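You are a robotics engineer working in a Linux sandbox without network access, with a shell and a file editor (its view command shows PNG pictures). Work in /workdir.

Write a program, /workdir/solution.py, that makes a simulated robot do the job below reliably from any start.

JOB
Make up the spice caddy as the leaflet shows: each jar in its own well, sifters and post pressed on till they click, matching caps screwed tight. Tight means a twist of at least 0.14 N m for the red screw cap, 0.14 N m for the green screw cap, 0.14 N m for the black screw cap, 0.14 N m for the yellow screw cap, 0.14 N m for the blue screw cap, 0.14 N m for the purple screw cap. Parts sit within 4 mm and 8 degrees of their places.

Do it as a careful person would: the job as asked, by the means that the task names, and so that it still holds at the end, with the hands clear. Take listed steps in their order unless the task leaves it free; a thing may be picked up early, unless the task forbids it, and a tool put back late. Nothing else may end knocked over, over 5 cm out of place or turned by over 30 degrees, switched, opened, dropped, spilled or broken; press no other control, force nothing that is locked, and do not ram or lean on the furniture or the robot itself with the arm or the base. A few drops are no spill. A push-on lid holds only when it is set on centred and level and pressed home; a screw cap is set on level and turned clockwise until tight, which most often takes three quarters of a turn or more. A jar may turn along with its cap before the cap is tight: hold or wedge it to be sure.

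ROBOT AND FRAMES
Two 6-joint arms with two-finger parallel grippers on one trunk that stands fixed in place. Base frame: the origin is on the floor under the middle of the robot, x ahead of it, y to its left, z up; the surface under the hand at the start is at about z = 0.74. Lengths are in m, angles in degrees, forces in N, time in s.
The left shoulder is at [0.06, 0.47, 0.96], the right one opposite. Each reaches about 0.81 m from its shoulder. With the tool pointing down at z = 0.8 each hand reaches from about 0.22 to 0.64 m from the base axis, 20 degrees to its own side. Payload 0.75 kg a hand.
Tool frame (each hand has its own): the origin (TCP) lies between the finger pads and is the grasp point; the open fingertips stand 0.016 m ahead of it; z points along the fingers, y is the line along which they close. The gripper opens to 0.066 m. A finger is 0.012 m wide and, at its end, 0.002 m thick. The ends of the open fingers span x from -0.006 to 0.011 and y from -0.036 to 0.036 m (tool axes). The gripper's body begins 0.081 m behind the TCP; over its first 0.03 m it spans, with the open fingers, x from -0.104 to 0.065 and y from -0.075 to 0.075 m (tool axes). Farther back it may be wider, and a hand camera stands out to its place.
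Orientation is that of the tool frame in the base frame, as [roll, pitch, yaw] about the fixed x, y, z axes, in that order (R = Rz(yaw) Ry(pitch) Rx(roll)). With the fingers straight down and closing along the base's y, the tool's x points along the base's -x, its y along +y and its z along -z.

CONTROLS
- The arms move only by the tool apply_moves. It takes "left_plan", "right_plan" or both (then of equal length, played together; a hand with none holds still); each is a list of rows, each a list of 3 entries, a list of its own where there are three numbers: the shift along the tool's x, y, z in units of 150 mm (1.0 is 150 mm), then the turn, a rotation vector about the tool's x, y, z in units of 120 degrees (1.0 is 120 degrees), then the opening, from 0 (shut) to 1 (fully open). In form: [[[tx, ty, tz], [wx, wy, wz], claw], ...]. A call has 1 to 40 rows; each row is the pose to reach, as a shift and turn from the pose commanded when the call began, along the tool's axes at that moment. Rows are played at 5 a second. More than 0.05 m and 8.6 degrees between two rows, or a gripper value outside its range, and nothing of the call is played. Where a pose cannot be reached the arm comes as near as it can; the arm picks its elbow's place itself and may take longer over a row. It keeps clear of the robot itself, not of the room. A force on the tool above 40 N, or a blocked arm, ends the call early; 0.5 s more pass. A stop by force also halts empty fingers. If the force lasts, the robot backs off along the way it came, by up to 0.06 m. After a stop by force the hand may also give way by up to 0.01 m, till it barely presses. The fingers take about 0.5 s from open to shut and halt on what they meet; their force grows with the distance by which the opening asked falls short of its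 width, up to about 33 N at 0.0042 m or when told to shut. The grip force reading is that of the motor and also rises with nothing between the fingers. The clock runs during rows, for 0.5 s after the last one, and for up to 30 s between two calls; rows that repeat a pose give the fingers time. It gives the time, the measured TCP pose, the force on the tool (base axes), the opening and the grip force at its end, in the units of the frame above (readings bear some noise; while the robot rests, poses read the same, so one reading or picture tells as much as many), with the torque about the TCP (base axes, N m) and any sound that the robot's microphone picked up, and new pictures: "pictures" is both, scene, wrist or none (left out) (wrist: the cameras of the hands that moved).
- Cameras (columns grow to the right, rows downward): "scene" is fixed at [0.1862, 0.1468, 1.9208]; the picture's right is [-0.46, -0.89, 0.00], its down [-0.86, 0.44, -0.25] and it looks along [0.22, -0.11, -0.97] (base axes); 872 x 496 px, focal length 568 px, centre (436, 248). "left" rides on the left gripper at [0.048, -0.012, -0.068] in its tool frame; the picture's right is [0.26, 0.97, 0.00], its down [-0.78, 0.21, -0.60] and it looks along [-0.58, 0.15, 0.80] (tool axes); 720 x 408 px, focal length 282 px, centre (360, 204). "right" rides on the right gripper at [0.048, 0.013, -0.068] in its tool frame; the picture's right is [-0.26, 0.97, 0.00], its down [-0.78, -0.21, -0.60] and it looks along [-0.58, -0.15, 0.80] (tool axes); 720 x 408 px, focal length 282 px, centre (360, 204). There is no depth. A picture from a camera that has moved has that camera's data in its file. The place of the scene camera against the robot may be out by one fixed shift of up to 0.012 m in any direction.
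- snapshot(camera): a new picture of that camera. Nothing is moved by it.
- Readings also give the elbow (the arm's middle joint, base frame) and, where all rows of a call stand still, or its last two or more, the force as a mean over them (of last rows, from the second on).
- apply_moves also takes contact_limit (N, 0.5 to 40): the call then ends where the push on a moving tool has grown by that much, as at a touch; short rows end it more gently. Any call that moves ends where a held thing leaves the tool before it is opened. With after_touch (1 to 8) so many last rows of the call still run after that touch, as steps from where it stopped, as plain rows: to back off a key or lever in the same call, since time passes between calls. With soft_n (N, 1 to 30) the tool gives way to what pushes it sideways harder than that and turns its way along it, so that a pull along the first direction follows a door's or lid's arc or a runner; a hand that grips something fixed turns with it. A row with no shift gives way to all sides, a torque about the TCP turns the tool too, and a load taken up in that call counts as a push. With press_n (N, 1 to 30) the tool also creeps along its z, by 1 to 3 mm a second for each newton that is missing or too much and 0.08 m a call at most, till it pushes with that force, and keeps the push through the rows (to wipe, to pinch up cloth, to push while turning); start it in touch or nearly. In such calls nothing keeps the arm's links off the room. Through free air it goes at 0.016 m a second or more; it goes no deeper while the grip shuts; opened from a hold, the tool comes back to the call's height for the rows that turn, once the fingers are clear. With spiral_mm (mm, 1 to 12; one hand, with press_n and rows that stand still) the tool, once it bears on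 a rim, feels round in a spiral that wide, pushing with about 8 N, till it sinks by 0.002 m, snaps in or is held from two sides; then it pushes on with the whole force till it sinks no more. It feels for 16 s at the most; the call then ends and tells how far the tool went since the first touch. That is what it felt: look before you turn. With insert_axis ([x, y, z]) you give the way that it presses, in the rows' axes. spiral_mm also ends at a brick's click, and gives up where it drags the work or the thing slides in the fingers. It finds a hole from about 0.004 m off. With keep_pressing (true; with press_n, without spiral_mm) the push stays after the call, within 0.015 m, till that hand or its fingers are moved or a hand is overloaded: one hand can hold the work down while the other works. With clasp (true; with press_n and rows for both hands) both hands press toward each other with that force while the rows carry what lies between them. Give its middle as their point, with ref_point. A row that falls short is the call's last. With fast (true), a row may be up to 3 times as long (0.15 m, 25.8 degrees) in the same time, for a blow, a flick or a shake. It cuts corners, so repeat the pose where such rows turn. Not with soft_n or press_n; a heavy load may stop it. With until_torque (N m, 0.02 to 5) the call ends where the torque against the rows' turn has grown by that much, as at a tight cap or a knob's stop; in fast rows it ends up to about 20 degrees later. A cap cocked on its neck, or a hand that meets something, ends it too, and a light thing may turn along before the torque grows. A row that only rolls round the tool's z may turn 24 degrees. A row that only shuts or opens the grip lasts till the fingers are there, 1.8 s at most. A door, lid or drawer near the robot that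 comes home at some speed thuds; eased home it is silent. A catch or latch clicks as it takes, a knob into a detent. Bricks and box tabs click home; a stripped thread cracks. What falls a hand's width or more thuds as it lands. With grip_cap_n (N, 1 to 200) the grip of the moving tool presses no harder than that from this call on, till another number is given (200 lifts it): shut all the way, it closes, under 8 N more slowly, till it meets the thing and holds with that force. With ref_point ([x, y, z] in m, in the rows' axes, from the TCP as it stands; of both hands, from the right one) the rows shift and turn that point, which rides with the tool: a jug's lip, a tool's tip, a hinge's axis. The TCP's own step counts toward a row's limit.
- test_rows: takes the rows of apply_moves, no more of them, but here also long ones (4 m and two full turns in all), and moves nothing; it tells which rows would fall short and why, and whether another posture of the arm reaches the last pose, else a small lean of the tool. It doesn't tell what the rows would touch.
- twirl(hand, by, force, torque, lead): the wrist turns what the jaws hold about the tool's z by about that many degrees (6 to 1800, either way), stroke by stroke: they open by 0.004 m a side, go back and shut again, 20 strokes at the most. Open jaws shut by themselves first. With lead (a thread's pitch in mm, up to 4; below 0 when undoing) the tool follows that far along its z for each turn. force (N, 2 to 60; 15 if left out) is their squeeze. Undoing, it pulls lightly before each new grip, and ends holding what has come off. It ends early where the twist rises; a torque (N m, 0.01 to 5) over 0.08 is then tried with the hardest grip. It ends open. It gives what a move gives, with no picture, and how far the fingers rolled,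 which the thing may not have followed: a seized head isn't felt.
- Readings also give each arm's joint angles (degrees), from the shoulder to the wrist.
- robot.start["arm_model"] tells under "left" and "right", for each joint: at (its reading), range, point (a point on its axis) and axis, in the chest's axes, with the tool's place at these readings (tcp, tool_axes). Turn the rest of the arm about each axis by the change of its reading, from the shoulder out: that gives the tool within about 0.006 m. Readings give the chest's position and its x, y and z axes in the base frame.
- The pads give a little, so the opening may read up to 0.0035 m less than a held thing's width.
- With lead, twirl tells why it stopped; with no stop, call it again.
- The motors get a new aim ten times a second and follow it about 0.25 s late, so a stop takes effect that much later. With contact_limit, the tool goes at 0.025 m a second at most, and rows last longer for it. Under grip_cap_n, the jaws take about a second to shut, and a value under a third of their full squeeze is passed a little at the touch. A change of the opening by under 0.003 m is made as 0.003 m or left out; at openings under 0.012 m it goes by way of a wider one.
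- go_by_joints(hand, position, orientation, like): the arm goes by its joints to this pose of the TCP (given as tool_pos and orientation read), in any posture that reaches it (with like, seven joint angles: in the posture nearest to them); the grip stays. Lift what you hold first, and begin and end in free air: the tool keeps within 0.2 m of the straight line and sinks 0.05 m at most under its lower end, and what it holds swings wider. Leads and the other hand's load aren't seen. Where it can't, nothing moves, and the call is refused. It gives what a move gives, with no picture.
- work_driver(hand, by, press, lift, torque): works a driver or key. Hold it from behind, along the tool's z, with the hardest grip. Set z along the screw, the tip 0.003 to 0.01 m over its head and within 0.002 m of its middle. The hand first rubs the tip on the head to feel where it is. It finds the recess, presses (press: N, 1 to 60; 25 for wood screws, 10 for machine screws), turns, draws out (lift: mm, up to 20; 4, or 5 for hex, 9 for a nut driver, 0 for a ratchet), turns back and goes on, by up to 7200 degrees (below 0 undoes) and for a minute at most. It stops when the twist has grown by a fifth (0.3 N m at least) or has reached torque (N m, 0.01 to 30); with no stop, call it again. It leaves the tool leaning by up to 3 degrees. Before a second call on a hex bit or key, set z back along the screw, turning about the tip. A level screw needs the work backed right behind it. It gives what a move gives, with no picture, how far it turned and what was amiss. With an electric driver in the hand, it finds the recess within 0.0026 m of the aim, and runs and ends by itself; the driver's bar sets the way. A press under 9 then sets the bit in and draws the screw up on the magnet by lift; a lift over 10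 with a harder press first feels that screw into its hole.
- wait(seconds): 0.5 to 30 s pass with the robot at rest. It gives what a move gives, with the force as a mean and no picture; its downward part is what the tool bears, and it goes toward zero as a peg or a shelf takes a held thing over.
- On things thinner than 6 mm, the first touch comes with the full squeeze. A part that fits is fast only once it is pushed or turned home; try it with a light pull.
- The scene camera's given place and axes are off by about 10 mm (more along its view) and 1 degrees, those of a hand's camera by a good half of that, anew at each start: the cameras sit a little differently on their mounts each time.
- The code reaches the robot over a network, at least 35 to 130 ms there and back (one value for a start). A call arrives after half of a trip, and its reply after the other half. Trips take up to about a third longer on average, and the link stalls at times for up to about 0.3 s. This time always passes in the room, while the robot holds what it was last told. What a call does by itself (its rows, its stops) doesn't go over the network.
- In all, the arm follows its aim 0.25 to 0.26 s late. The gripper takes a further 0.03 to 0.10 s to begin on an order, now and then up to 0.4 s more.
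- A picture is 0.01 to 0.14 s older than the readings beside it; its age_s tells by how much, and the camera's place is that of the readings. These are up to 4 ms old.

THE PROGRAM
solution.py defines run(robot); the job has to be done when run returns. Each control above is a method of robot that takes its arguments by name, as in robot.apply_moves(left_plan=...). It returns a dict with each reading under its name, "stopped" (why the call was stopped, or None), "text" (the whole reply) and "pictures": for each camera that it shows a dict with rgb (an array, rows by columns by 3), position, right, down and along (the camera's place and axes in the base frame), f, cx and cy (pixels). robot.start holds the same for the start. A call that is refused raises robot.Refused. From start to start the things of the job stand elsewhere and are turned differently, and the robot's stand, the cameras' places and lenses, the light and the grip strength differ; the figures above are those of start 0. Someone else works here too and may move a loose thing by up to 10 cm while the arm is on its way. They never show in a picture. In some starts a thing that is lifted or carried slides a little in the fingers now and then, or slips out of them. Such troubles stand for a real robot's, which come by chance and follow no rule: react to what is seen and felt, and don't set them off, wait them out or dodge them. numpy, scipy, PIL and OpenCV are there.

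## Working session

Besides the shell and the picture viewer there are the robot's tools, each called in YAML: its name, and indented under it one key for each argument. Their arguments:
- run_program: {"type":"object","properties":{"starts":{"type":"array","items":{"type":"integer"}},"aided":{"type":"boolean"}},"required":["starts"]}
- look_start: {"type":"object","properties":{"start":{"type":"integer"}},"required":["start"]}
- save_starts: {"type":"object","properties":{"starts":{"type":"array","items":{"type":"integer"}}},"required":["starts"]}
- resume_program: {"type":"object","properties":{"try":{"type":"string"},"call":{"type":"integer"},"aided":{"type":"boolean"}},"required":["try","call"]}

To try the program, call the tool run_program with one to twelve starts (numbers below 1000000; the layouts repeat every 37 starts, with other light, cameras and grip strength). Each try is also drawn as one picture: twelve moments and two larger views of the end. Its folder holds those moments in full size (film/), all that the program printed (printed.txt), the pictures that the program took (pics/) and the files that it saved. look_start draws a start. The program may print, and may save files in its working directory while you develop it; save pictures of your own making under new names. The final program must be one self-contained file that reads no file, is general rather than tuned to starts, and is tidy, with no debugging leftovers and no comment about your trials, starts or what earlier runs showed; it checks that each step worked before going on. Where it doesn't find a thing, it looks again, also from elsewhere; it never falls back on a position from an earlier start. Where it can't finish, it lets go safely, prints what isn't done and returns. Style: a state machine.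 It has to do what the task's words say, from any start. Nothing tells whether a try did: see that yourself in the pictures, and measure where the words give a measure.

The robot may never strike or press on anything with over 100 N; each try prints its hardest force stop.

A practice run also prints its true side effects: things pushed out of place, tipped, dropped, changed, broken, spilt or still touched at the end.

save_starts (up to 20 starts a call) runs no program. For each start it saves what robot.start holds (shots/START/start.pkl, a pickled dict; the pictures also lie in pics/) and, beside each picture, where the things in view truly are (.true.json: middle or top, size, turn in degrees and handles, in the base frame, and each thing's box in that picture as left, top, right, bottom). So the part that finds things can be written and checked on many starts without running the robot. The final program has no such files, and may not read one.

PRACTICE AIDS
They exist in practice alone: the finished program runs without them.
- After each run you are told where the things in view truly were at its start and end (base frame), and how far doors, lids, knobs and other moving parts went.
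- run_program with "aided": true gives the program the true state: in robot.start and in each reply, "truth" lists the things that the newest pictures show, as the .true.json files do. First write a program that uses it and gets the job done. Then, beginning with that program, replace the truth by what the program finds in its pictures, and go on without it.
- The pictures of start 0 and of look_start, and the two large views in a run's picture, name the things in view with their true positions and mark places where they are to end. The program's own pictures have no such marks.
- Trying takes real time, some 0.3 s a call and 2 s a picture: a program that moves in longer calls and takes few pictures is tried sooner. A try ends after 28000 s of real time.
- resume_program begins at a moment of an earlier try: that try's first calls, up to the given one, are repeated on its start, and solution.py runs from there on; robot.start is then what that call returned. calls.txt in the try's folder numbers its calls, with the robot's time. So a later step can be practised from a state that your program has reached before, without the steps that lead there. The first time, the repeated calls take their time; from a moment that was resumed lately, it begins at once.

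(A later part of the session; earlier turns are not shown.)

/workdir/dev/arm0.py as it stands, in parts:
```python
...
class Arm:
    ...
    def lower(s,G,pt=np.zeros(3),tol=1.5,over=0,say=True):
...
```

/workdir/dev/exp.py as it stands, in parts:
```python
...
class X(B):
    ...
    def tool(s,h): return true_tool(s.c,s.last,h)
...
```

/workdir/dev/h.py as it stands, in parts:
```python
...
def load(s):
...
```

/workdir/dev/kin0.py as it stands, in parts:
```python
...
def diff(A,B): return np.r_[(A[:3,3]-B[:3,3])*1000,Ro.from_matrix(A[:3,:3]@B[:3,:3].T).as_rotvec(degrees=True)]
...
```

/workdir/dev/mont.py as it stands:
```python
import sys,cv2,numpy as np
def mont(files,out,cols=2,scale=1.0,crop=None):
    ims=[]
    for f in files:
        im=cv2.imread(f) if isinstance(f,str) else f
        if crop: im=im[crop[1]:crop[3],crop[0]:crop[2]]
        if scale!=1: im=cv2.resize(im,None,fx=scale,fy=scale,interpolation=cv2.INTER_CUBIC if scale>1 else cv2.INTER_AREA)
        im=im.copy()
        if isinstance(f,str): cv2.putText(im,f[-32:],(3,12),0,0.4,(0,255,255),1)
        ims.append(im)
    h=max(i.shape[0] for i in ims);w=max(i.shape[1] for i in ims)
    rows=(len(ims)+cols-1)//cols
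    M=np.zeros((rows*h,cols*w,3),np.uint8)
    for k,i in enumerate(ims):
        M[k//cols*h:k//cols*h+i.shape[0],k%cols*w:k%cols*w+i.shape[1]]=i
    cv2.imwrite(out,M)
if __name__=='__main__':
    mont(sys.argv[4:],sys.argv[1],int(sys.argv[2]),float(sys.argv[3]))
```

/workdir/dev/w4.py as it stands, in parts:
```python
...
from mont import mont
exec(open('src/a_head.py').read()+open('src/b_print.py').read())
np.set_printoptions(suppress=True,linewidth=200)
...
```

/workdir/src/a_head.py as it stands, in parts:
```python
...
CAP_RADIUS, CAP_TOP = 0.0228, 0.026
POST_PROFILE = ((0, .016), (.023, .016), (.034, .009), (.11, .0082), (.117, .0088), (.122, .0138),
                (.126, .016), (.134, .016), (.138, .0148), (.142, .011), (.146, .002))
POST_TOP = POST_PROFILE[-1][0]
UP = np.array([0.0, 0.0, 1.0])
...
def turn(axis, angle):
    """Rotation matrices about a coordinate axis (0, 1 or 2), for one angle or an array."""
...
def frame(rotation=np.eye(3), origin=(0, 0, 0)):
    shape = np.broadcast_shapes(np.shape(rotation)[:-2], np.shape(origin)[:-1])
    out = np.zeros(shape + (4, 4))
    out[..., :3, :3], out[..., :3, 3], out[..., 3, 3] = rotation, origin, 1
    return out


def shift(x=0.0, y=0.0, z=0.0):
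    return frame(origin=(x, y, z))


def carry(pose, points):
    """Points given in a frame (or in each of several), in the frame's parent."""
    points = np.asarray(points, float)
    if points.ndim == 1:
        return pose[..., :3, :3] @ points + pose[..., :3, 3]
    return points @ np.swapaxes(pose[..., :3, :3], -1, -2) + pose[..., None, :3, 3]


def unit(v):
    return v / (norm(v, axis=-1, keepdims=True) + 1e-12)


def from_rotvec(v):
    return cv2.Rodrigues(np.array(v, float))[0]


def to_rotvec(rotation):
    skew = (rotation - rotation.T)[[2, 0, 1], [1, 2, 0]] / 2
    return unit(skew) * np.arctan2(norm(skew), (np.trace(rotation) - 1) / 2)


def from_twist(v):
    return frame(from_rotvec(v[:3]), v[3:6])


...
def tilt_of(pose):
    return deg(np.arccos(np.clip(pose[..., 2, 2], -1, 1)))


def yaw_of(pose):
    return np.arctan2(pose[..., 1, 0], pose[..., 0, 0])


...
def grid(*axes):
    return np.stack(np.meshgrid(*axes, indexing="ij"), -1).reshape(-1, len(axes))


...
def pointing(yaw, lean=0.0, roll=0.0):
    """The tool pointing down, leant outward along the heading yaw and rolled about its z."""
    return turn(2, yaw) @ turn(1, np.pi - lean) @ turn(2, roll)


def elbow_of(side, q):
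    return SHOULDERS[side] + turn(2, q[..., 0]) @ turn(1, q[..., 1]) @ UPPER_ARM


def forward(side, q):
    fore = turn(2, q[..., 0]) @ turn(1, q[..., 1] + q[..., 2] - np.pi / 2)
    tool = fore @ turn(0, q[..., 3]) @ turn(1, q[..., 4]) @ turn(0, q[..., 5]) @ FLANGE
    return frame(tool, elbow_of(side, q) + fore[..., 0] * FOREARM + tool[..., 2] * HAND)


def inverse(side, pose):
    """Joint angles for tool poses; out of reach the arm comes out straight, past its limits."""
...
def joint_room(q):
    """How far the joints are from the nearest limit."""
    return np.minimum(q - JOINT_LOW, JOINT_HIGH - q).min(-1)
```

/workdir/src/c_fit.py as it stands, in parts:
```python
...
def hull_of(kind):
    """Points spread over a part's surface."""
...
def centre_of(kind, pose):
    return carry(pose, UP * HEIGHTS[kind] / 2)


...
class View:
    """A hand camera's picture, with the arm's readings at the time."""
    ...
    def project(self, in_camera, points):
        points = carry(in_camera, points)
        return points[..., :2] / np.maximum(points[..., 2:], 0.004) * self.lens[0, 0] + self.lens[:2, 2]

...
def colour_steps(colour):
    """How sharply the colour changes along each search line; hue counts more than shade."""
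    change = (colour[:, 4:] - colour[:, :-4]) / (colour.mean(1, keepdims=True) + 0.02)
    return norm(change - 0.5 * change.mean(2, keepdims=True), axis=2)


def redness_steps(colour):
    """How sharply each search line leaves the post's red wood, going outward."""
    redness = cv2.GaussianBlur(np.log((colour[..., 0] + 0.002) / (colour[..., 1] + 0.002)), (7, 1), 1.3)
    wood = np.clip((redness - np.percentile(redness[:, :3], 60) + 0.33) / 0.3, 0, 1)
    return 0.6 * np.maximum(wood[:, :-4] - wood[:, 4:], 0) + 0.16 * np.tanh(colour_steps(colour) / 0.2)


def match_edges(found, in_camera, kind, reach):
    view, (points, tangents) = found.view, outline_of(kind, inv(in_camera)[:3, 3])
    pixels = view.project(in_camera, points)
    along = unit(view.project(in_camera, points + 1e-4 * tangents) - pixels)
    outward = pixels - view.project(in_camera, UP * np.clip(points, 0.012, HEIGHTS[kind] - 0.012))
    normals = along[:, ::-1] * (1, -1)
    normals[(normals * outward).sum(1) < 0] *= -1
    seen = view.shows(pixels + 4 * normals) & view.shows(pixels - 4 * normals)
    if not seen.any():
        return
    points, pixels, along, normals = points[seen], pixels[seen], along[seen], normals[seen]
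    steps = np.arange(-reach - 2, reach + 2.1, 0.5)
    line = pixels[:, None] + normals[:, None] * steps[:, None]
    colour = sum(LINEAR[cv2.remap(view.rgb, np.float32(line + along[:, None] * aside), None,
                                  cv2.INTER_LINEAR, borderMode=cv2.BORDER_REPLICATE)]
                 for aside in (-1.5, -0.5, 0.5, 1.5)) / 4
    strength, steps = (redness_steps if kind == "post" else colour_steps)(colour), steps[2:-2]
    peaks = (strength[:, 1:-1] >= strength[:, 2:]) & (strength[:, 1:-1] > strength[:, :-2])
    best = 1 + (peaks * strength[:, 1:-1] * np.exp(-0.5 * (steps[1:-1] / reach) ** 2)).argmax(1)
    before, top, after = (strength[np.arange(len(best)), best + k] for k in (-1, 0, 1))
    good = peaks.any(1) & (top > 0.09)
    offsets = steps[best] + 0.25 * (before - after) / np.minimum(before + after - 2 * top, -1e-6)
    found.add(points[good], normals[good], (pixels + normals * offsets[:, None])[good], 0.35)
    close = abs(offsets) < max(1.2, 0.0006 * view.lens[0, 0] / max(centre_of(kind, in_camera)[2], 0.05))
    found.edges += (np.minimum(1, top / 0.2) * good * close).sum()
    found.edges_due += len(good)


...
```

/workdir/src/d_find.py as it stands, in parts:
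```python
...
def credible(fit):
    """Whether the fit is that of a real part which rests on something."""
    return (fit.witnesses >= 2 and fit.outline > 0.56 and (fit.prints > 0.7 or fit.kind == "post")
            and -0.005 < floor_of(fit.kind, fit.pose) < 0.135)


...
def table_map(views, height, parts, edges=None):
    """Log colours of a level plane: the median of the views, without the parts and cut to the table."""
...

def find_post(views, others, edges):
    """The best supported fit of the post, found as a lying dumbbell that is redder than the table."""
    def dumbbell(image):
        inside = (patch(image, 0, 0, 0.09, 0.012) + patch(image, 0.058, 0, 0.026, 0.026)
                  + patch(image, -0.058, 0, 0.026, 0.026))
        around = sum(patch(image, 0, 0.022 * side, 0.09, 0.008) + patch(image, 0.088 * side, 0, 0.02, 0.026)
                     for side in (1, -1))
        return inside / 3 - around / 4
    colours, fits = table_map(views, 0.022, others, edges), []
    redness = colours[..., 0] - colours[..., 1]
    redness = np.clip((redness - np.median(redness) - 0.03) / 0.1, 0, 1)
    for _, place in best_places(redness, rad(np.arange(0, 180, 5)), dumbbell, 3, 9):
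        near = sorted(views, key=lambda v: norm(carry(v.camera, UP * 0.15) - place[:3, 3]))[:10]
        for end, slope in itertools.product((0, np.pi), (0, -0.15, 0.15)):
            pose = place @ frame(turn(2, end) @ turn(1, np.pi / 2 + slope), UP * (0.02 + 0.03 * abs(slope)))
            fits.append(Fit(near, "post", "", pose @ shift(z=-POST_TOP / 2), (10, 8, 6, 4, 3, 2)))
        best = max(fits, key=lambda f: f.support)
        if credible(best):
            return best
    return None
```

View /workdir/v/a.png

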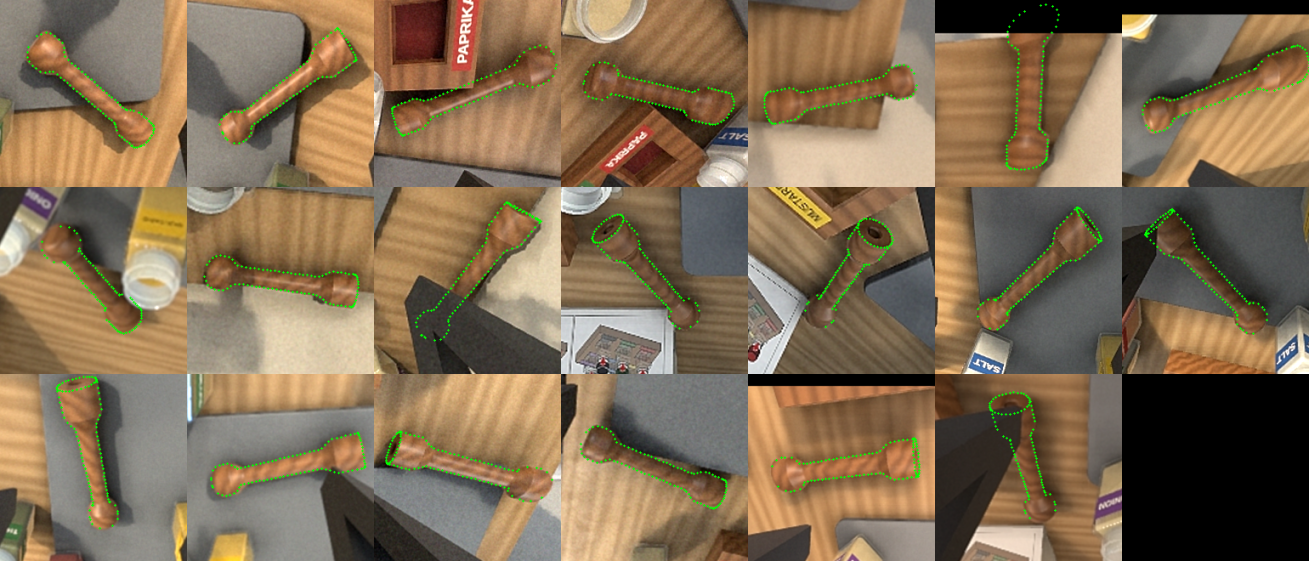

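```bash
cd /workdir; python3 - <<'EOF'
s=open('src/c_fit.py').read()
a=s.index('    wood = np.clip((redness');b=s.index('def match_edges')
s=s[:a]+'''    wood = np.clip((redness - np.percentile(redness, 75) + 0.3) / 0.2, 0, 1)
    drop = np.maximum(redness[:, :-4] - redness[:, 4:], 0) * np.pad(wood, ((0, 0), (2, 0)), "edge")[:, :-6]
    return 0.25 * np.log1p(drop / 0.1) + 0.1 * np.log1p(colour_steps(colour) / 0.1)


'''+s[b:]
open('src/c_fit.py','w').write(s)
s=open('src/a_head.py').read()
a=s.index('POST_PROFILE');b=s.index('POST_TOP')
s=s[:a]+'''POST_PROFILE = ((0, .0163), (.023, .0163), (.034, .009), (.11, .0081), (.115, .0098), (.121, .0145),
                (.126, .0162), (.134, .016), (.138, .0148), (.142, .0105), (.145, .002))
'''+s[b:]
open('src/a_head.py','w').write(s)
EOF
python3 -W ignore dev/t11.py; python3 -W ignore dev/t10.py; python3 - <<'EOF'
exec(open('dev/h.py').read())
R=pickle.load(open('dev/rooms.pkl','rb'))
print([round(max(carry(p,hull_of(k))[:,1].max() for k,n,p in r['parts'])-r['edges'][1],3) for r in R.values()])
EOF
```

```text
38 True o0.79 w6 fl-3 t84 [0.58 0.56 0.59 0.79 0.78 0.78]
39 True o0.83 w9 fl0 t90 [0.5  0.5  0.47 0.82 0.83 0.82]
44 False o0.51 w4 fl2 t90 [0.52 0.51 0.53 0.51 0.42 0.5 ]
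45 True o0.82 w10 fl-0 t85 [0.55 0.57 0.57 0.81 0.82 0.81]
46 True o0.83 w6 fl-4 t87 [0.62 0.65 0.63 0.82 0.83 0.81]
48 True o0.88 w6 fl0 t90 [0.86 0.86 0.88 0.71 0.72 0.71]
50 True o0.92 w6 fl10 t90 [0.66 0.66 0.65 0.91 0.92 0.92]
54 True o0.90 w7 fl10 t90 [0.9  0.9  0.9  0.69 0.68 0.69]
57 True o0.90 w7 fl-0 t85 [0.9  0.9  0.9  0.58 0.59 0.59]
60 True o0.83 w6 fl-0 t90 [0.82 0.83 0.83 0.52 0.53 0.53]
[(0, 16.3, -0.4), (2, 16.3, -0.2), (6, 16.3, -0.2), (10, 16.3, -0.1), (14, 16.3, -0.1), (18, 16.3, -0.1), (22, 16.3, -0.2), (26, 14.6, 0.1), (29, 12.4, 0.1), (32, 10.2, 0.2), (36, 9.0, 0.4), (40, 8.9, 0.1), (44, 8.9, 0.0), (48, 8.8, 0.0), (52, 8.8, -0.0), (56, 8.7, -0.1), (60, 8.7, -0.1), (64, 8.6, -0.0), (68, 8.6, -0.1), (72, 8.6, -0.2), (76, 8.5, -0.1), (80, 8.5, -0.1), (84, 8.4, -0.0), (88, 8.4, 0.0), (92, 8.3, -0.0), (96, 8.3, 0.0), (100, 8.2, -0.0), (104, 8.2, 0.0), (108, 8.1, 0.1), (112, 8.7, 0.5), (115, 10.1, 1.3), (119, 12.6, 0.9), (122, 14.8, 0.9), (126, 16.1, 0.4), (130, 16.1, -0.0), (134, 16.0, -0.0), (137, 15.0, 0.8), (140, 12.3, 1.7), (143, 9.0, -0.5), (144, 5.3, -1.2)]
38 t1.1 1.1 [0.2459 0.6438] 2 o0.79 w6 fl-3 t84 -0.1063
39 t0.9 1.0 [0.2442 0.6935] 2 o0.83 w9 fl0 t90 -0.4204
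44 t0.9 1.8 [0.2932 0.6445] 2 None None
45 t1.0 1.2 [0.2454 0.6935] 2 o0.82 w10 fl-0 t85 -0.1999
46 t1.0 1.0 [0.2456 0.6927] 2 o0.83 w6 fl-4 t87 0.0025
48 t1.0 1.1 [0.2455 0.6917] 2 o0.88 w6 fl0 t90 -0.3452
50 t1.0 1.1 [0.2944 0.6445] 2 o0.92 w6 fl10 t90 -0.2771
54 t1.0 1.2 [0.294  0.6431] 2 o0.90 w7 fl10 t90 -0.291
57 t1.0 1.1 [0.245  0.6948] 2 o0.90 w7 fl-0 t85 -0.3567
60 t1.0 1.1 [0.2446 0.6424] 2 o0.83 w6 fl-0 t90 -0.4093
[np.float64(-0.102), np.float64(-0.014), np.float64(-0.176), np.float64(-0.014), np.float64(0.003), np.float64(-0.136), np.float64(-0.197), np.float64(-0.129), np.float64(-0.023), np.float64(-0.075)]
```

```bash
cd /workdir; python3 - <<'EOF'
s=open('src/a_head.py').read()
a=s.index('POST_PROFILE');b=s.index('POST_TOP')
s=s[:a]+'''POST_PROFILE = ((0, .0162), (.023, .0162), (.034, .0092), (.11, .0081), (.115, .011), (.12, .0145),
                (.125, .0163), (.136, .016), (.141, .013), (.1435, .007), (.1445, .002))
'''+s[b:]
open('src/a_head.py','w').write(s)
s=open('src/d_find.py').read()
a=s.index('        for end, slope in');b=s.index('        if credible(best)')
s=s[:a]+'''        lying = place @ frame(turn(1, np.pi / 2), UP * 0.02)
        best = fit_post(near, [lying @ shift(z=along - POST_TOP / 2) for along in (-0.014, 0, 0.014)])
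'''+s[b:]
s=s.replace("colours, fits = table_map(views, 0.022, others, edges), []","colours = table_map(views, 0.022, others, edges)")
s=s.replace('''def find_post(''','''def fit_post(views, guesses):
    """The best fit of the post from some guesses, each taken either way round."""
    about = frame(turn(0, np.pi), UP * POST_TOP)
    for reaches in ((10, 8, 6, 4, 3), (6, 4, 3, 2)):
        best = max((Fit(views, "post", "", pose, reaches) for guess in guesses for pose in (guess, guess @ about)),
                   key=lambda fit: fit.support)
        guesses = [best.pose @ shift(z=along) for along in (-0.005, 0.005)]
    return best


def find_post(''')
open('src/d_find.py','w').write(s)
EOF
python3 -W ignore dev/t10.py | cut -c1-80; cat dev/j4.py | head -60
```

```text
38 t1.0 1.2 [0.2459 0.6438] 2 o0.79 w6 fl-2 t84 -0.1066
39 t1.0 1.3 [0.2442 0.6935] 2 o0.85 w9 fl0 t90 -0.4205
44 t1.0 1.2 [0.2932 0.6445] 2 o0.71 w6 fl2 t90 -0.0194
45 t1.0 1.3 [0.2454 0.6935] 2 o0.82 w10 fl-0 t85 -0.2001
46 t1.0 1.1 [0.2456 0.6927] 2 o0.80 w6 fl-0 t89 -0.0012
48 t0.9 1.1 [0.2455 0.6917] 2 o0.86 w6 fl0 t90 -0.3454
50 t1.0 1.3 [0.2944 0.6445] 2 o0.94 w6 fl10 t90 -0.2774
54 t1.0 1.2 [0.294  0.6431] 2 o0.93 w7 fl10 t90 -0.2911
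57 t1.0 1.2 [0.245  0.6948] 2 o0.91 w8 fl-0 t85 -0.3566
60 t1.0 1.1 [0.2446 0.6424] 2 o0.83 w7 fl0 t90 -0.4098
from cal0 import *
from plot import scat
from mont import mont
o=np.degrees(np.array(pickle.load(open('runs/011_start6/o.pkl','rb'))));c,q=o[:,0],o[:,1]
ims=[[],[],[]]
for j in range(6):
    dq=np.diff(q[:,j]);dc=np.diff(c[:,j]);e=c[1:,j]-q[:-1,j];k=np.arange(len(dq))/len(dq)
    ims[0].append(scat(dc,dq,k,f'j{j} dq vs dc',270,260));ims[1].append(scat(e,dq,dc!=0,'dq vs c-qprev',270,260));ims[2].append(scat(k,(c-q)[1:,j],np.sign(dq.round(1))*.5+.5,'err',270,260))
mont(sum(ims,[]),'v/a.png',6)
```

```bash
cd /workdir; cat dev/exp.py | head -40; cat > src/e_arm.py <<'EOF'
# ---------------------------------------------------------------- arms

# What an arm's readings may be out by: its joints, its camera's mount and its base.
ERROR_SPREAD = np.array([.016, .008, .008, .05, .025, .035, .007, .007, .007, .004, .004, .006,
                         .004, .007, 1e-5, .004, .003, .002])
PLAY, SAG = rad([0.5, 1.45, 0.8, 0.15, 0, 0.5]) / 2, rad([0, -0.35, 0, 0, 0, 0])
STIFFNESS = np.array([2, 4.7, 3.5, 1.6, 1.6, 0.5]) / rad(1)
WIDEST = 0.066
TCP = np.zeros(3)


class Trouble(Exception):
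    """A step did not work out; the job takes stock and tries again."""


def between(first, last, count):
    """Poses evenly spaced on the straight way from one to another, both included."""
    spin = to_rotvec(last[:3, :3] @ first[:3, :3].T)
    return np.array([frame(from_rotvec(spin * t) @ first[:3, :3], first[:3, 3] + (last - first)[:3, 3] * t)
                     for t in np.linspace(0, 1, count)])


def resampled(points, lengths):
    """The polyline cut into equal pieces no longer than 1, given the lengths of its sections."""
    run = np.r_[0, np.cumsum(lengths + 1e-9)]
    at = np.linspace(0, run[-1], int(run[-1]) + 2)
    return np.transpose([np.interp(at, run, column) for column in np.transpose(points)])


def in_steps(path, step):
    return resampled(path, abs(np.diff(path, axis=0)).max(1) / step)


class Arm:
    """One arm, steered by its joint readings so as to make up for its play and softness."""

    def __init__(self, robot, side):
        self.robot, self.side, self.shoulder = robot, side, SHOULDERS[side]
        self.errors, self.blur = np.zeros(len(ERROR_SPREAD)), 0.8
        self.claw, self.held, self.in_hand, self.sounds = 1.0, None, None, ""
        self.note(robot.start)
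        self.aim, self.bias = self.read, SAG
        picture = robot.start["pictures"][side]
        u, _, v = np.linalg.svd(np.c_[picture["right"], picture["down"], picture["along"]])
        self.given_mount = inv(forward(side, self.read)) @ frame(u @ v, picture["position"])

    def note(self, reply):
        roll, pitch, yaw = rad(reply[self.side + "_orientation"])
        rotation = turn(2, yaw) @ turn(1, pitch) @ turn(0, roll)
        self.read = inverse(self.side, frame(rotation, reply[self.side + "_tool_pos"]))
        self.width, self.twist = reply[self.side + "_width"], reply[self.side + "_ft_torque"][2]
        self.sounds += str(reply.get("heard") or "")
        self.reply = reply  #D

    def base(self, errors):
        return shift(*self.shoulder) @ from_twist(errors[12:]) @ shift(*-self.shoulder)

    def camera_at(self, read, errors):
        return self.base(errors) @ forward(self.side, read + errors[:6]) @ self.given_mount @ from_twist(errors[6:12])

    def tool_at(self, read):
        return self.base(self.errors) @ forward(self.side, read + self.errors[:6])

    def joints_for(self, pose):
        return inverse(self.side, inv(self.base(self.errors)) @ pose) - self.errors[:6]

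    def reaches(self, pose):
        return joint_room(self.joints_for(pose)) > 0

    def within_reach(self, pose):
        """The pose, drawn in level toward the shoulder if it is too far away."""
        wrist = carry(pose, -UP * HAND) - self.shoulder
        excess = norm(wrist[:2]) - np.sqrt(max(0.596 ** 2 - wrist[2] ** 2, 0))
        return shift(*-unit(wrist[:2]) * max(excess, 0)) @ pose

    @property
    def mount(self):
        return self.given_mount @ from_twist(self.errors[6:12])

    @property
    def pose(self):
        return self.tool_at(self.read)

    @property
    def slack(self):
        return np.clip(self.aim - self.read - self.bias, -PLAY, PLAY)

    def jacobian(self, point):
        """How each joint turns the tool and moves a point that rides with it (base axes)."""
        here, moved = self.pose, self.tool_at(self.read + np.eye(6) * 1e-5)
        return 1e5 * np.transpose([np.r_[to_rotvec(m[:3, :3] @ here[:3, :3].T), carry(m - here, point)] for m in moved])

    def play(self, aims, **options):
        """Sends joint aims as rows. Any stop but the one asked for is trouble."""
        twists = map(to_twist, inv(forward(self.side, self.aim)) @ forward(self.side, np.array(aims)))
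        rows = [[(t[3:] / 0.15).tolist(), (deg(t[:3]) / 120).tolist(), self.claw] for t in twists]
        reply = self.robot.apply_moves(**{self.side + "_plan": rows}, **options)
        self.note(reply)
        self.aim = self.read if reply["stopped"] else aims[-1]
        if reply["stopped"] and "torque" not in reply["stopped"]:
            raise Trouble(reply["stopped"])
        return reply

    def sweep(self, aims, step=0.04):
        """Goes through joint aims in rows of at most step (m)."""
        aims = in_steps(np.r_[[self.aim], aims], rad(1))
        poses = forward(self.side, aims)
        change = np.diff(poses, axis=0)
        rows = resampled(aims, np.maximum(norm(change[:, :3, 3], axis=1) / step,
                                          norm(change[:, :3, :3], axis=(1, 2)) / rad(8.2) / np.sqrt(2)))[1:]
        for part in np.array_split(rows, (len(rows) + 20) // 21):
            self.play(part)

    def learn(self, motion, gain):
        """Updates how far the aims must lie beyond the readings, given which way each joint ran."""
        miss = self.aim - self.read - self.bias
        self.bias = self.bias + gain * (miss - np.where(motion != 0, motion * PLAY, np.clip(miss, -PLAY, PLAY)))

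    def follow(self, path, step=0.04):
        path = in_steps(np.r_[[self.read], path], rad(0.5))
        slacks = [self.slack]
        for motion in np.diff(path, axis=0):
            slacks.append(np.clip(slacks[-1] + 2 * motion, -PLAY, PLAY))
        self.sweep((path + self.bias + slacks)[1:], step)
        if abs(self.read - path[-1]).max() > rad(7):
            D("short", deg(self.read - path[-1]).round(1), self.reply["text"][:300])  #D
            self.aim, self.bias = self.read, SAG
            raise Trouble("the arm fell short")
        motion = path[-1] - path[max(-len(path), -8)]
        self.learn(np.sign(motion) * (abs(motion) > rad(0.3)), 0.5)

    def glide(self, goal, step=0.025):
        path = self.joints_for(between(self.pose, self.within_reach(goal), 8)[1:])
        self.follow(np.clip(path, JOINT_LOW - rad(3), JOINT_HIGH + rad(3)), step)

    def nudge(self, goal, point, way, push=0.0):
        """One small step; the wrist makes what is too fine for the big joints."""
        before, slack, slopes = self.read, self.slack, self.jacobian(point)
        wanted = self.joints_for(goal) - before
        motion = np.where((abs(wanted) < rad([0.25, 0.12, 0.3, 0, 0, 0])) & (wanted * slack < 0), 0, wanted)
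        across = np.r_[(np.eye(3) - np.outer(way, way)) @ slopes[3:], [0.1 * way @ slopes[:3]]]
        motion[3:] += np.linalg.lstsq(across[:, 3:], across @ (wanted - motion), rcond=0.1)[0]
        self.sweep([before + motion + self.bias + np.clip(slack + 12 * motion, -PLAY, PLAY)
                    + push * way @ slopes[3:] / STIFFNESS])
        if not push:
            self.learn(np.sign(self.read - before) * (abs(self.read - before) > rad(0.15)), 0.3)

    def creep(self, goal, way, point=TCP, tolerance=0.0015, longest=0.02):
        """Steps along way to the goal, keeping a point on the line; gives how far short it stalled."""
        def offsets():
            error = carry(goal - self.pose, point)
            return error @ way, norm(error - error @ way * way)

        push, (ahead, aside) = 0.0, offsets()
        trace = []  #D
        for _ in range(22):
            if (ahead < 0.0008 and aside < tolerance) or push > 5:
                break
            step = min(max(ahead * 0.55, 0.0025), ahead, longest)
            if aside > tolerance and ahead > 0:
                step = max(0, (ahead - 0.002) / 2)
            self.nudge(shift(*way * (step - ahead)) @ goal, point, way, push)
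            before, (ahead, aside) = ahead, offsets()
            push = push + 2 if step > 0.0007 and before - ahead < step / 4 else 0.0
            trace.append("%.1f/%.1f" % (ahead * 1e3, aside * 1e3))  #D
        D("  creep", *trace, self.reply[self.side + "_contact_force"])  #D
        return ahead

    def press(self, force, point=TCP):
        """Bears straight down with about that force (N) from where the tool is."""
        load = -force * self.jacobian(point)[5] / STIFFNESS
        self.sweep([self.read + self.bias + load + np.sign(load) * PLAY * (0, 1, 1, 0, 0, 0)], 0.01)

    def open_to(self, width):
        self.claw = float(min(1, width / WIDEST))
        self.play([self.aim])

    def view(self):
        picture = self.play([self.aim], pictures="wrist")["pictures"][self.side]
        return View(self, picture)


EOF
cat > src/f_plan.py <<'EOF'
# ---------------------------------------------------------------- the room

# Solids of each kind of thing: middle, half size and the radius of the upright edges.
SOLIDS = {
    "jar": [((0, 0, JAR_BODY / 2), (JAR_HALF, JAR_HALF, JAR_BODY / 2), .004), ((0, 0, .093), (.019, .019, .011), .019)],
    "sifter": [((0, 0, SIFTER_TOP / 2), (SIFTER_RADIUS, SIFTER_RADIUS, SIFTER_TOP / 2), SIFTER_RADIUS)],
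    "cap": [((0, 0, CAP_TOP / 2), (CAP_RADIUS, CAP_RADIUS, CAP_TOP / 2), CAP_RADIUS)],
    "post": [((0, 0, .014), (.016, .016, .014), .016), ((0, 0, .07), (.009, .009, .05), .009),
             ((0, 0, .13), (.016, .016, .014), .016)],
    "caddy": [((0, 0, CADDY_TOP / 2), (*CADDY_HALF, CADDY_TOP / 2), 0), ((0, 0, PIN_TOP / 2), (.006, .006, PIN_TOP / 2), 0)],
    "pad": [((0, 0, 0), (*PAD_HALF, PAD - 0.003), .012)],
    "leaflet": [((.12 + x / 2, 0, z / 2), (.12 - x / 2, LEAFLET_HALF[1] + .015, z / 2), 0)
                for z in (.03, .06, .09, .13, .18, .26) for x in [0.85 * (z - .03) * np.tan(LEAFLET_LEAN)]],
}
TALLEST = TABLE + PAD + JAR_TOP
SIGHT = 0.08


def box_distance(points, middle, half, corner=0.0):
    beyond = abs(points - middle) - half + (corner, corner, 0)
    level = norm(np.maximum(beyond[..., :2], 0), axis=-1) + np.minimum(beyond[..., :2].max(-1), 0) - corner
    height = beyond[..., 2]
    return np.hypot(np.maximum(level, 0), np.maximum(height, 0)) + np.minimum(np.maximum(level, height), 0)


def distance_to(kind, points):
    return np.min([box_distance(points, *solid) for solid in SOLIDS[kind]], 0)


class Part:
    """A thing on the table; its pose is None while it is in a hand or not known."""

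    def __init__(self, kind, name="", pose=None):
        self.kind, self.name, self.pose = kind, name, pose
        self.last_seen, self.done, self.attempts = None, False, 0

    def __str__(self):
        return f"{self.name.lower()} {self.kind}".strip()

    @property
    def centre(self):
        return centre_of(self.kind, self.pose)


class Room:
    """What is known of the table and the things on it."""

    def __init__(self):
        self.front, self.wall = 0.2, 0.59
        self.caddy, self.leaflet, self.pads = Part("caddy"), Part("leaflet", pose=shift(0.66, 0.08, TABLE)), []
        self.loose = [Part(kind, name) for kind in ("jar", "sifter", "cap") for name in SPICES] + [Part("post")]

    def part(self, kind, name):
        return next(p for p in self.loose if (p.kind, p.name) == (kind, name))

    def things(self, without=()):
        return [p for p in (self.caddy, self.leaflet, *self.loose) if p.pose is not None and p not in without]

    def distances(self, points, without=(), ground=True):
        """From each point to the nearest obstacle, up to SIGHT. The table may be all but touched."""
        x, y, z = np.moveaxis(points, -1, 0)
        fixed = [np.full(x.shape, SIGHT), self.wall + 0.004 - y,
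                 box_distance(points, (self.front, self.wall, 1.015), (0.265, 0.052, 0.02)),
                 box_distance(points, (0, 0, 0), (0.175, 1, 0.845)),
                 np.maximum(y - self.wall + TABLE_WIDTH + 0.05, z - TALLEST)]
        nearest = np.min(fixed + [z - TABLE + 0.003] * ground, 0)
        for thing in self.things(without) + self.pads * ground:
            size = SIGHT + max(norm(np.abs(middle) + half) for middle, half, _ in SOLIDS[thing.kind])
            near = (abs(x - thing.pose[0, 3]) < size) & (abs(y - thing.pose[1, 3]) < size) & (z < thing.pose[2, 3] + size)
            if near.any():
                nearest[near] = np.minimum(nearest[near], distance_to(thing.kind, carry(inv(thing.pose), points[near])))
        return nearest

    def clearance(self, arm, joints, opening, without=(), load=None):
        """How near the arm comes to anything at each posture; load holds points that ride with the tool."""
        points, radii = arm_points(arm, joints, opening, load)
        return (self.distances(points, without) - radii).min(-1)

    def ground(self, points):
        """The height of the table or pad under points."""
        under = [box_distance(carry(inv(pad.pose), points) * (1, 1, 0), *SOLIDS["pad"][0]) < 0 for pad in self.pads]
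        return TABLE + PAD * np.any(under + [np.zeros(points.shape[:-1], bool)], 0)


@lru_cache(None)
def hand_model():
    """Points on the hand (tool frame), how each goes along y with the opening, and their radii."""
    sections = np.array(FINGER_SECTIONS)[::-1]
    finger = []
    for z in (.016, .009, .001, -.008, -.018, -.029, -.041, -.055, -.069):
        low, high, thick = (np.interp(z, sections[:, 0], sections[:, k]) for k in (1, 2, 3))
        finger += [(low, 0, z), (high, 0, z), (low, .7 * thick, z), (high, .7 * thick, z), ((low + high) / 2, thick, z)]
    body = np.r_[grid((-.026, .026), np.linspace(-.075, .075, 7), (-.081,)), grid((-.026, .026), (-.075, .075), (-.106,)),
                 grid((.04, .065), (-.036, -.012, .012, .036), (-.066,)), grid((.067,), (-.036, .036), (-.095,)),
                 grid((-.104, -.083, -.062), (-.023, .023), (-.098,)), grid((-.104,), (-.023, .023), (-.137,))]
    wrist = grid((0,), (0,), (-.125, -.16, -.2))
    counts = [len(finger), len(finger), len(body), len(wrist)]
    return (np.r_[finger, np.multiply(finger, (1, -1, 1)), body, wrist],
            np.repeat([0.5, -0.5, 0, 0], counts)[:, None] * (0, 1, 0), np.repeat([0, 0, 0, 0.036], counts))


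def arm_points(arm, joints, opening, load=None):
    """Balls that cover the hand, its load and the forearm at each posture: middles and radii."""
    points, spread, radii = hand_model()
    poses = arm.tool_at(joints)
    wrist, elbow = carry(poses, -UP * HAND)[:, None], elbow_of(arm.side, joints)[:, None]
    groups = [carry(poses, points + spread * np.reshape(opening, (-1, 1, 1))),
              wrist + (elbow - wrist) * np.linspace(0.15, 1, 6)[:, None],
              carry(poses, np.zeros((0, 3)) if load is None else load)]
    return np.concatenate(groups, 1), np.r_[radii, np.full(6, 0.034), np.zeros(groups[2].shape[1])]


def load_of(arm):
    return carry(arm.in_hand, hull_of(arm.held.kind)) if arm.held else None


def route(room, arm, goal, lowest=0.0):
    """A clear path of joint readings to the goal's, no higher than it needs to be, or None."""
    ends, load, opening = np.array([arm.read, goal]), load_of(arm), max(arm.width, arm.claw * WIDEST)
    poses, at_ends = arm.tool_at(ends), room.clearance(arm, ends, opening, load=load)

    def climb(pose, height):
        top = arm.within_reach(shift(z=max(0, height - pose[2, 3])) @ pose)
        return np.clip(arm.joints_for(between(pose, top, 4)), JOINT_LOW, JOINT_HIGH)

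    best, best_margin = None, -0.018
    heights = np.arange(max(poses[:, 2, 3].min(), lowest), 1.1, 0.03)
    for tucked, height in itertools.product((False, True), np.r_[heights, 1.1]):
        rise, fall = climb(poses[0], height), climb(poses[1], height)[::-1]
        middle = (rise[-1] + fall[0]) / 2
        if tucked:
            middle[1:5] = inverse(arm.side, frame(pointing(0), np.r_[arm.shoulder[:2] + (0.36, 0), height]))[1:5]
        path = in_steps(np.r_[ends[:1], rise, [middle], fall, ends[1:]], rad(1))
        travel = norm(np.diff(carry(arm.tool_at(path), grid((-.1, .1), (0,), (0, .05))), axis=0), axis=2).max(1)
        samples = resampled(np.c_[path, np.r_[0, np.cumsum(travel)]], travel / 0.015)
        gone = samples[:, 6]
        needed = np.minimum(0.022, np.minimum(at_ends[0] + gone * 0.15, at_ends[1] + gone[::-1] * 0.15) - 0.004)
        clear = room.clearance(arm, samples[:, :6], opening, load=load)
        margin = (clear - needed).min()
        if margin >= 0:
            return path
        if margin > best_margin and clear.min() > min(0.004, *at_ends) - 0.002:
            best, best_margin = path, margin
    return best


# ---------------------------------------------------------------- grasps and places

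class Grasps:
    """The ways to hold one kind of part: tool poses in its frame, openings and costs."""

    def __init__(self, kind):
        rows = []

        def add(spins, pitches, spot, pinch, width, cost, cants=(0,)):
            for spin, pitch, cant, spare in itertools.product(rad(spins), pitches, cants, (0.021, 0.01)):
                rotation = turn(2, spin) @ turn(1, np.pi - rad(pitch))
                square, canted = (frame(rotation @ turn(0, rad(c)), spot) @ shift(*-np.array(pinch)) for c in (0, cant))
                rows.append((canted, square, min(WIDEST, width + spare), abs(pitch),
                             cost(pitch) + abs(cant) / 8 + (spare < 0.02) * 0.9))

        all_round, square_on = np.arange(0, 360, 15), np.arange(0, 360, 90)
        leans = np.array([0, 10, -10, 20, -20, 30, -30, 42, -42])
        if kind == "jar":
            def awkward(pitch):
                return abs(pitch) / 40 + 2.5 * (-65 < pitch < 0)
            add(square_on, np.arange(-30, 31, 15), UP * 0.072, TCP, 2 * JAR_HALF, awkward)
            add(square_on, np.r_[-135:-29:15, 30:136:15], UP * 0.058, TCP, 2 * JAR_HALF, awkward, (0, 12, -12))
        elif kind == "sifter":
            add(all_round, leans, UP * 0.0075, (0.0025, 0, 0.0112), 2 * SIFTER_RADIUS, lambda p: (p / 25) ** 2)
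        elif kind == "cap":
            add(all_round, leans, UP * 0.015, (0.001, 0, 0.004), 2 * CAP_RADIUS, lambda p: (p / 25) ** 2)
        elif kind == "post":
            pitches = np.r_[-120:-14:15, 0:121:15]
            add(all_round, pitches, UP * 0.13, (0.001, 0, 0.004), 0.032, lambda p: abs(p) / 90 + 0.5 * (p < 0))
            for height, depth in itertools.product((0.05, 0.072), (0.003, 0.011)):
                add(all_round, pitches[abs(pitches) >= 60], UP * height, (0.002, 0, depth), 0.017, lambda p: 1 + 80 * depth)
        else:
            add((90, 270), leans, (-0.04, -0.046, CADDY_TOP - 0.001), TCP, 0.035, lambda p: (p / 30) ** 2)
        self.poses, self.squared, self.openings, self.pitches, self.costs = map(np.array, zip(*rows))


grasps_of = lru_cache(None)(Grasps)
BACK_OFF = {"jar": 0.065, "sifter": 0.04, "cap": 0.05, "post": 0.05, "caddy": 0.05}
STEEPEST_FIT = {"jar": 46, "sifter": 31, "cap": 31, "post": 61, "caddy": 90}


def posture_cost(arm, poses):
    """Small for tool poses that the arm takes with ease, infinite for those it cannot take."""
    joints = arm.joints_for(poses)
    spare, lean = deg(joint_room(joints)), 180 - tilt_of(poses)
    cost = np.maximum(0, 1 - spare / 12) + (np.maximum(0, lean - 35) / 25) ** 2 + (joints[..., 3] / 2.5) ** 2
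    return np.where((spare > 2) & (lean < 68), cost + 0.1 * abs(joints[..., 5]), np.inf)


def crowding_cost(room, arm, poses, backs, openings, without):
    """The cost of coming near things on the straight ways between tool poses and poses farther back."""
    clear = np.min([room.clearance(arm, arm.joints_for(poses + (backs - poses) * t), openings, without)
                    for t in (0, 0.3, 0.65, 1)], 0)
    tips = np.minimum(0.012, arm_points(arm, arm.joints_for(poses), openings)[0][..., 2].min(1)
                      - room.ground(poses[:, :3, 3]) + 0.003)
    return np.where(clear > 0.002, (np.maximum(0, np.maximum(tips, 0.005) - clear) / 0.005) ** 2, np.inf)


def best_place(room, arm, holds, goals, rise, without):
    """The cheapest pairing of a hold with a goal for the part: (cost, hold's index, goal's index).

    holds: tool poses in the part's frame, openings and costs. goals: the part's poses and costs.
    """
    poses = goals[0][None] @ holds[0][:, None]
    costs = holds[2][:, None] + goals[1] + posture_cost(arm, poses)
    costs[~arm.reaches(shift(z=rise) @ poses)] = np.inf
    order, best = np.argsort(costs, axis=None)[:min(np.isfinite(costs).sum(), 1200)], (np.inf, 0, 0)
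    for start in range(0, len(order), 100):
        i, j = np.unravel_index(order[start:start + 100], costs.shape)
        if costs[i[0], j[0]] >= best[0] - 0.1:
            break
        total = costs[i, j] + crowding_cost(room, arm, poses[i, j], shift(z=0.05) @ poses[i, j], holds[1][i], without)
        best = min(best, (total.min(), i[total.argmin()], j[total.argmin()]))
    return best


def usable_grasps(room, arm, part):
    """The indices and costs of the best grasps by which the arm can take the part as it lies."""
    grasps = grasps_of(part.kind)
    poses = part.pose @ grasps.poses
    backs = poses @ shift(z=-BACK_OFF[part.kind])
    costs = np.where(arm.reaches(backs), grasps.costs + posture_cost(arm, poses), np.inf)
    chosen = np.argsort(costs)[:np.isfinite(costs).sum()]
    for some in np.array_split(chosen, len(chosen) // 150 + 1) if len(chosen) else ():
        costs[some] += crowding_cost(room, arm, poses[some], backs[some], grasps.openings[some], [part])
    chosen = np.argsort(costs)[:min(np.isfinite(costs).sum(), 80)]
    return chosen, costs[chosen]


def spun(pose, count):
    return pose @ frame(turn(2, np.arange(count) * 2 * np.pi / count))


def resting_places(room, arm, part, avoid=()):
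    """Free, level places from which the left hand can fit the part, as poses and costs."""
    spots = grid(np.arange(room.front + 0.04, 0.68, 0.02), np.arange(-0.4, room.wall - 0.085, 0.02), (TABLE,))
    spots = spots[norm((spots - arm.shoulder)[:, :2], axis=1) < 0.7]
    spots[:, 2] = room.ground(spots)
    outward = (spots - SHOULDERS["left"]) * (1, 1, 0)
    radius, bearing = norm(outward, axis=1), np.arctan2(outward[:, 1], outward[:, 0])
    lying = frame(turn(1, -np.pi / 2), UP * hull_of(part.kind)[:, 0].max()) @ shift(z=-HEIGHTS[part.kind] / 2)
    attitudes = {"jar": [(np.eye(4), 16, 3), (lying, 4, 7)], "post": [(lying, 24, 5)]}.get(part.kind, [(np.eye(4), 12, 3)])
    poses, costs = [np.zeros((0, 4, 4))], [[]]
    for attitude, count, price in attitudes:
        for heading in (0, 0.6, -0.6) if attitude is lying else (0,):
            places = frame(turn(2, bearing + heading), spots) @ attitude
            core = carry(places, np.outer(np.linspace(0.15, 0.85, 3), UP) * HEIGHTS[part.kind])
            around = (core[:, :, None] + turn(2, np.arange(8) * np.pi / 4)[:, :, 0] * 0.034).reshape(len(spots), -1, 3)
            free = np.min([room.distances(core, [part], ground=False)]
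                          + [distance_to("caddy", carry(inv(pose), core)) - 0.015 for pose in avoid], 0).min(1)
            away = norm(spots - part.last_seen, axis=1)
            cost = (price + 40 * (SIGHT - free) + 0.5 * away + np.minimum(12 * np.maximum(0, radius - 0.5), 3)
                    + 20 * np.maximum(0, 0.33 + 0.09 * (attitude is lying) - radius) + 0.3 * abs(heading))
            good = ((free > 0.038) & (np.ptp(room.ground(around), axis=1) == 0) & (around[..., 0].min(1) > room.front)
                    & ((radius < 0.64) | (len(avoid) > 0)))
            for k in np.flatnonzero(good)[np.argsort(cost[good])][:60:3]:
                poses.append(spun(places[k], count))
                costs.append(np.full(count, cost[k]))
    return np.concatenate(poses), np.concatenate(costs)


def well_reach(poses):
    """For caddy poses, the distance from the left shoulder to the farthest well."""
    return norm((carry(poses, list(WELLS.values())) - SHOULDERS["left"])[..., :2], axis=-1).max(-1)


WELL_REACH = 0.583


def caddy_berth(room):
    """Where to slide the caddy so that the left hand can point straight down at every well."""
    start, best = room.caddy.pose, (np.inf, None)
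    yaw = yaw_of(start)
    options = grid(np.arange(room.front + 0.09, 0.56, 0.005), np.arange(-0.02, 0.26, 0.005),
                   yaw + np.clip(-np.pi / 2 - yaw, -rad(20), rad(20)) * np.array([0, 0.5, 1]))
    poses = frame(turn(2, options[:, 2]), np.c_[options[:, :2], np.full(len(options), TABLE)])
    rims = carry(poses, hull_of("caddy")[::2] * (1, 1, 0))
    gaps = np.min([distance_to("pad", carry(inv(pad.pose), rims)).min(1) for pad in room.pads]
                  + [rims[..., 0].min(1) - room.front + 0.005], 0)
    costs = (10 * norm(poses[:, :3, 3] - start[:3, 3], axis=1) + abs(options[:, 2] - yaw) + 150 * np.maximum(0, 0.016 - gaps)
             + 150 * np.maximum(0, well_reach(poses) - WELL_REACH + 0.012))
    costs[(gaps < 0.002) | (well_reach(poses) > WELL_REACH)] = np.inf
    for k in np.argsort(costs)[:min(150, np.isfinite(costs).sum())]:
        cost = costs[k] + 0.4 * len(in_the_way(room, poses[k]))
        if cost < best[0]:
            best = cost, poses[k]
    return best[1]


def in_the_way(room, berth):
    """The loose parts that the caddy would meet on its way to the berth."""
    track, parts = inv(between(room.caddy.pose, berth, 8)), []
    for part in room.loose:
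        if part.pose is not None:
            gaps = distance_to("caddy", carry(track @ part.pose, hull_of(part.kind)) * (1, 1, 0) + UP * 0.02).min(1)
            if gaps.min() < np.clip(gaps[0] - 0.002, 0.004, 0.014):
                parts.append(part)
    return parts


# ---------------------------------------------------------------- where to look from

def glances(points):
    """Points to be seen, each from four sides: the points and the directions to see them from."""
    sides = unit(turn(2, np.arange(4) * np.pi / 2 + np.pi / 4)[:, :, 0] + UP * 0.9)
    return np.repeat(points, 4, 0), np.tile(sides, (len(points), 1))


def sight_of(view, cameras, points, sides, free):
    """How well cameras like the view's, at these poses, would show each point from its side."""
    pixels = np.int32(np.clip(view.project(inv(cameras), points), 0, np.array(free.shape[::-1]) - 1))
    rays = cameras[:, None, :3, 3] - points
    distance = norm(rays, axis=2)
    facing = np.maximum(0, (rays * sides).sum(2) / distance)
    return free[pixels[..., 1], pixels[..., 0]] * facing ** 4 * np.minimum(1, 0.18 / distance) ** 3


def vantage(room, arm, sample, targets, seen, lowest, chance, haste):
    """A path to where the arm's camera adds most to what the seen views show of the targets."""
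    points, sides = targets
    shown = sum((sight_of(v, v.camera[None], points, sides, v.free)[0] for v in seen), np.zeros(len(points)))
    wanted, count, load = np.exp(-3 * (shown - shown.min())), 2500, load_of(arm)
    free = cv2.erode(sample.free, np.ones((21, 21)))
    if load is not None:
        cv2.fillConvexPoly(free, cv2.convexHull(np.int32(sample.project(inv(arm.mount), load))), 0)
    picked = chance.choice(len(points), count, p=wanted / wanted.sum())
    eyes = points[picked] + unit(sides[picked] + chance.normal(0, 0.35, (count, 3))) * chance.uniform(0.14, 0.3, (count, 1))
    rotations = pointing(*chance.uniform((-np.pi, 0, -np.pi), (np.pi, rad(40), np.pi), (count, 3)).T)
    poses = frame(rotations, eyes - rotations @ arm.mount[:3, 3])
    poses[:, 2, 3] = np.maximum(poses[:, 2, 3], lowest + 0.035)
    joints = arm.joints_for(poses)
    joints = joints[(joint_room(joints) > rad(6)) & (abs(joints[:, 3]) < rad(70))][:500]
    gains = sight_of(sample, arm.tool_at(joints) @ arm.mount, points, sides, free) @ wanted
    joints = joints[np.argsort(-gains / (1 + haste * abs(joints - arm.read).max(1)))][:80]
    for goal in joints[room.clearance(arm, joints, WIDEST, load=load) > 0.025][:6]:
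        path = route(room, arm, goal, lowest + 0.035)
        if path is not None:
            return path
    return None


EOF
```

```text
from cal0 import *
import os
class X(B):
    def __init__(s,robot,tag):
        B.__init__(s,robot);s.rng=np.random.default_rng(1);s.so=sys.stdout;sys.stdout=open('out.txt','w',buffering=1)
        s.park={'left':T(ori(0),[.36,.35,1.02]),'right':T(ori(0),[.36,-.35,1.02])}
        s.g={h:1 if robot.start[h+'_width']>.06 else 0 for h in SH}
        f=f'/workdir/dev/cal_{tag}.pkl'
        if not os.path.exists(f):
            s.go(s.park,pic='both',say=False);s.log=[s.last];s.r.start=s.last;cad=np.array(s.last['truth'][0]['centre'])
            for h in SH: views(s,h,cad,9,s.rng,xmax=cad[0]+.03,roll=90);s.go({h:s.park[h]},pic='none',say=False)
            pickle.dump(calib(s.log,caddyW(s.log[0]))[0],open(f,'wb'))
        s.c=pickle.load(open(f,'rb'))
    def tool(s,h): return true_tool(s.c,s.last,h)
    def mv(s,h,G,n=0,tol=.0012,pic='none',**k):
        R=fk(h,ik(h,G)-s.c[h][0]);r=s.go({h:R},pic='none' if n else pic,say=False,**k)
        for i in range(n):
            if np.linalg.norm(diff(pose(r,h),R)[:3])<tol*1000: break
            r=s.go({h:R@inv(pose(r,h))@s.cmd[h]},pic='none',say=False,hold=0)
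        if n and pic!='none': r=s.go({h:s.cmd[h]},pic=pic,say=False,hold=0)
        if r['stopped']: print('STOP',r['stopped'])
        return r
    def rel(s,h,d,pic='wrist',**k): return s.go({h:T(np.eye(3),d)@s.cmd[h]},pic=pic,say=False,**k)
    def th(s,name,near=None):
        c=[t for t in s.last['truth'] if name in t['name']]
        if not c: return None
        return c[0] if near is None else min(c,key=lambda t:np.linalg.norm(np.array(t['centre'])-near))
    def tell(s,tag,h,name):
        r=s.last;P=s.tool(h)[:3,3];t=s.th(name,P)
        print(tag,r['time'],'tcp',P.round(4),'lag',diff(pose(r,h),s.cmd[h])[:3].round(1),'F',r[h+'_contact_force'],'Mz',r[h+'_ft_torque'][2],'w',r[h+'_width'],r[h+'_gripper_force'],t and (t['centre'],t['yaw'],t['tilt']),r['stopped'] or '',
          {a:b for a,b in r.items() if not a.startswith(('left_','right_','chest')) and a not in('text','time','pictures','truth','stopped') and 'allow' not in a} or '')
    def call(s,fn,h,**k):
        s.last=getattr(s.r,fn)(**k);s.log.append(s.last);s.cmd[h]=pose(s.last,h)
    def end(s): sys.stdout=s.so;pickle.dump(s.log,open('log.pkl','wb'))
    def pick(s,h,name,p,R,g=1):
        s.mv(h,T(R,[p[0],p[1],.93]),g=g);s.mv(h,T(R,p+[0,0,.05]),pic='wrist');s.mv(h,T(R,p+[0,0,.012]),v=.015,n=2);s.mv(h,T(R,p),n=3,v=.01,pic='wrist');s.tell('at',h,name)
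        s.rel(h,[0,0,0],g=0,hold=3);s.tell('shut',h,name);s.mv(h,T(R,[p[0],p[1],.96]),pic='wrist');s.tell('up',h,name)
```

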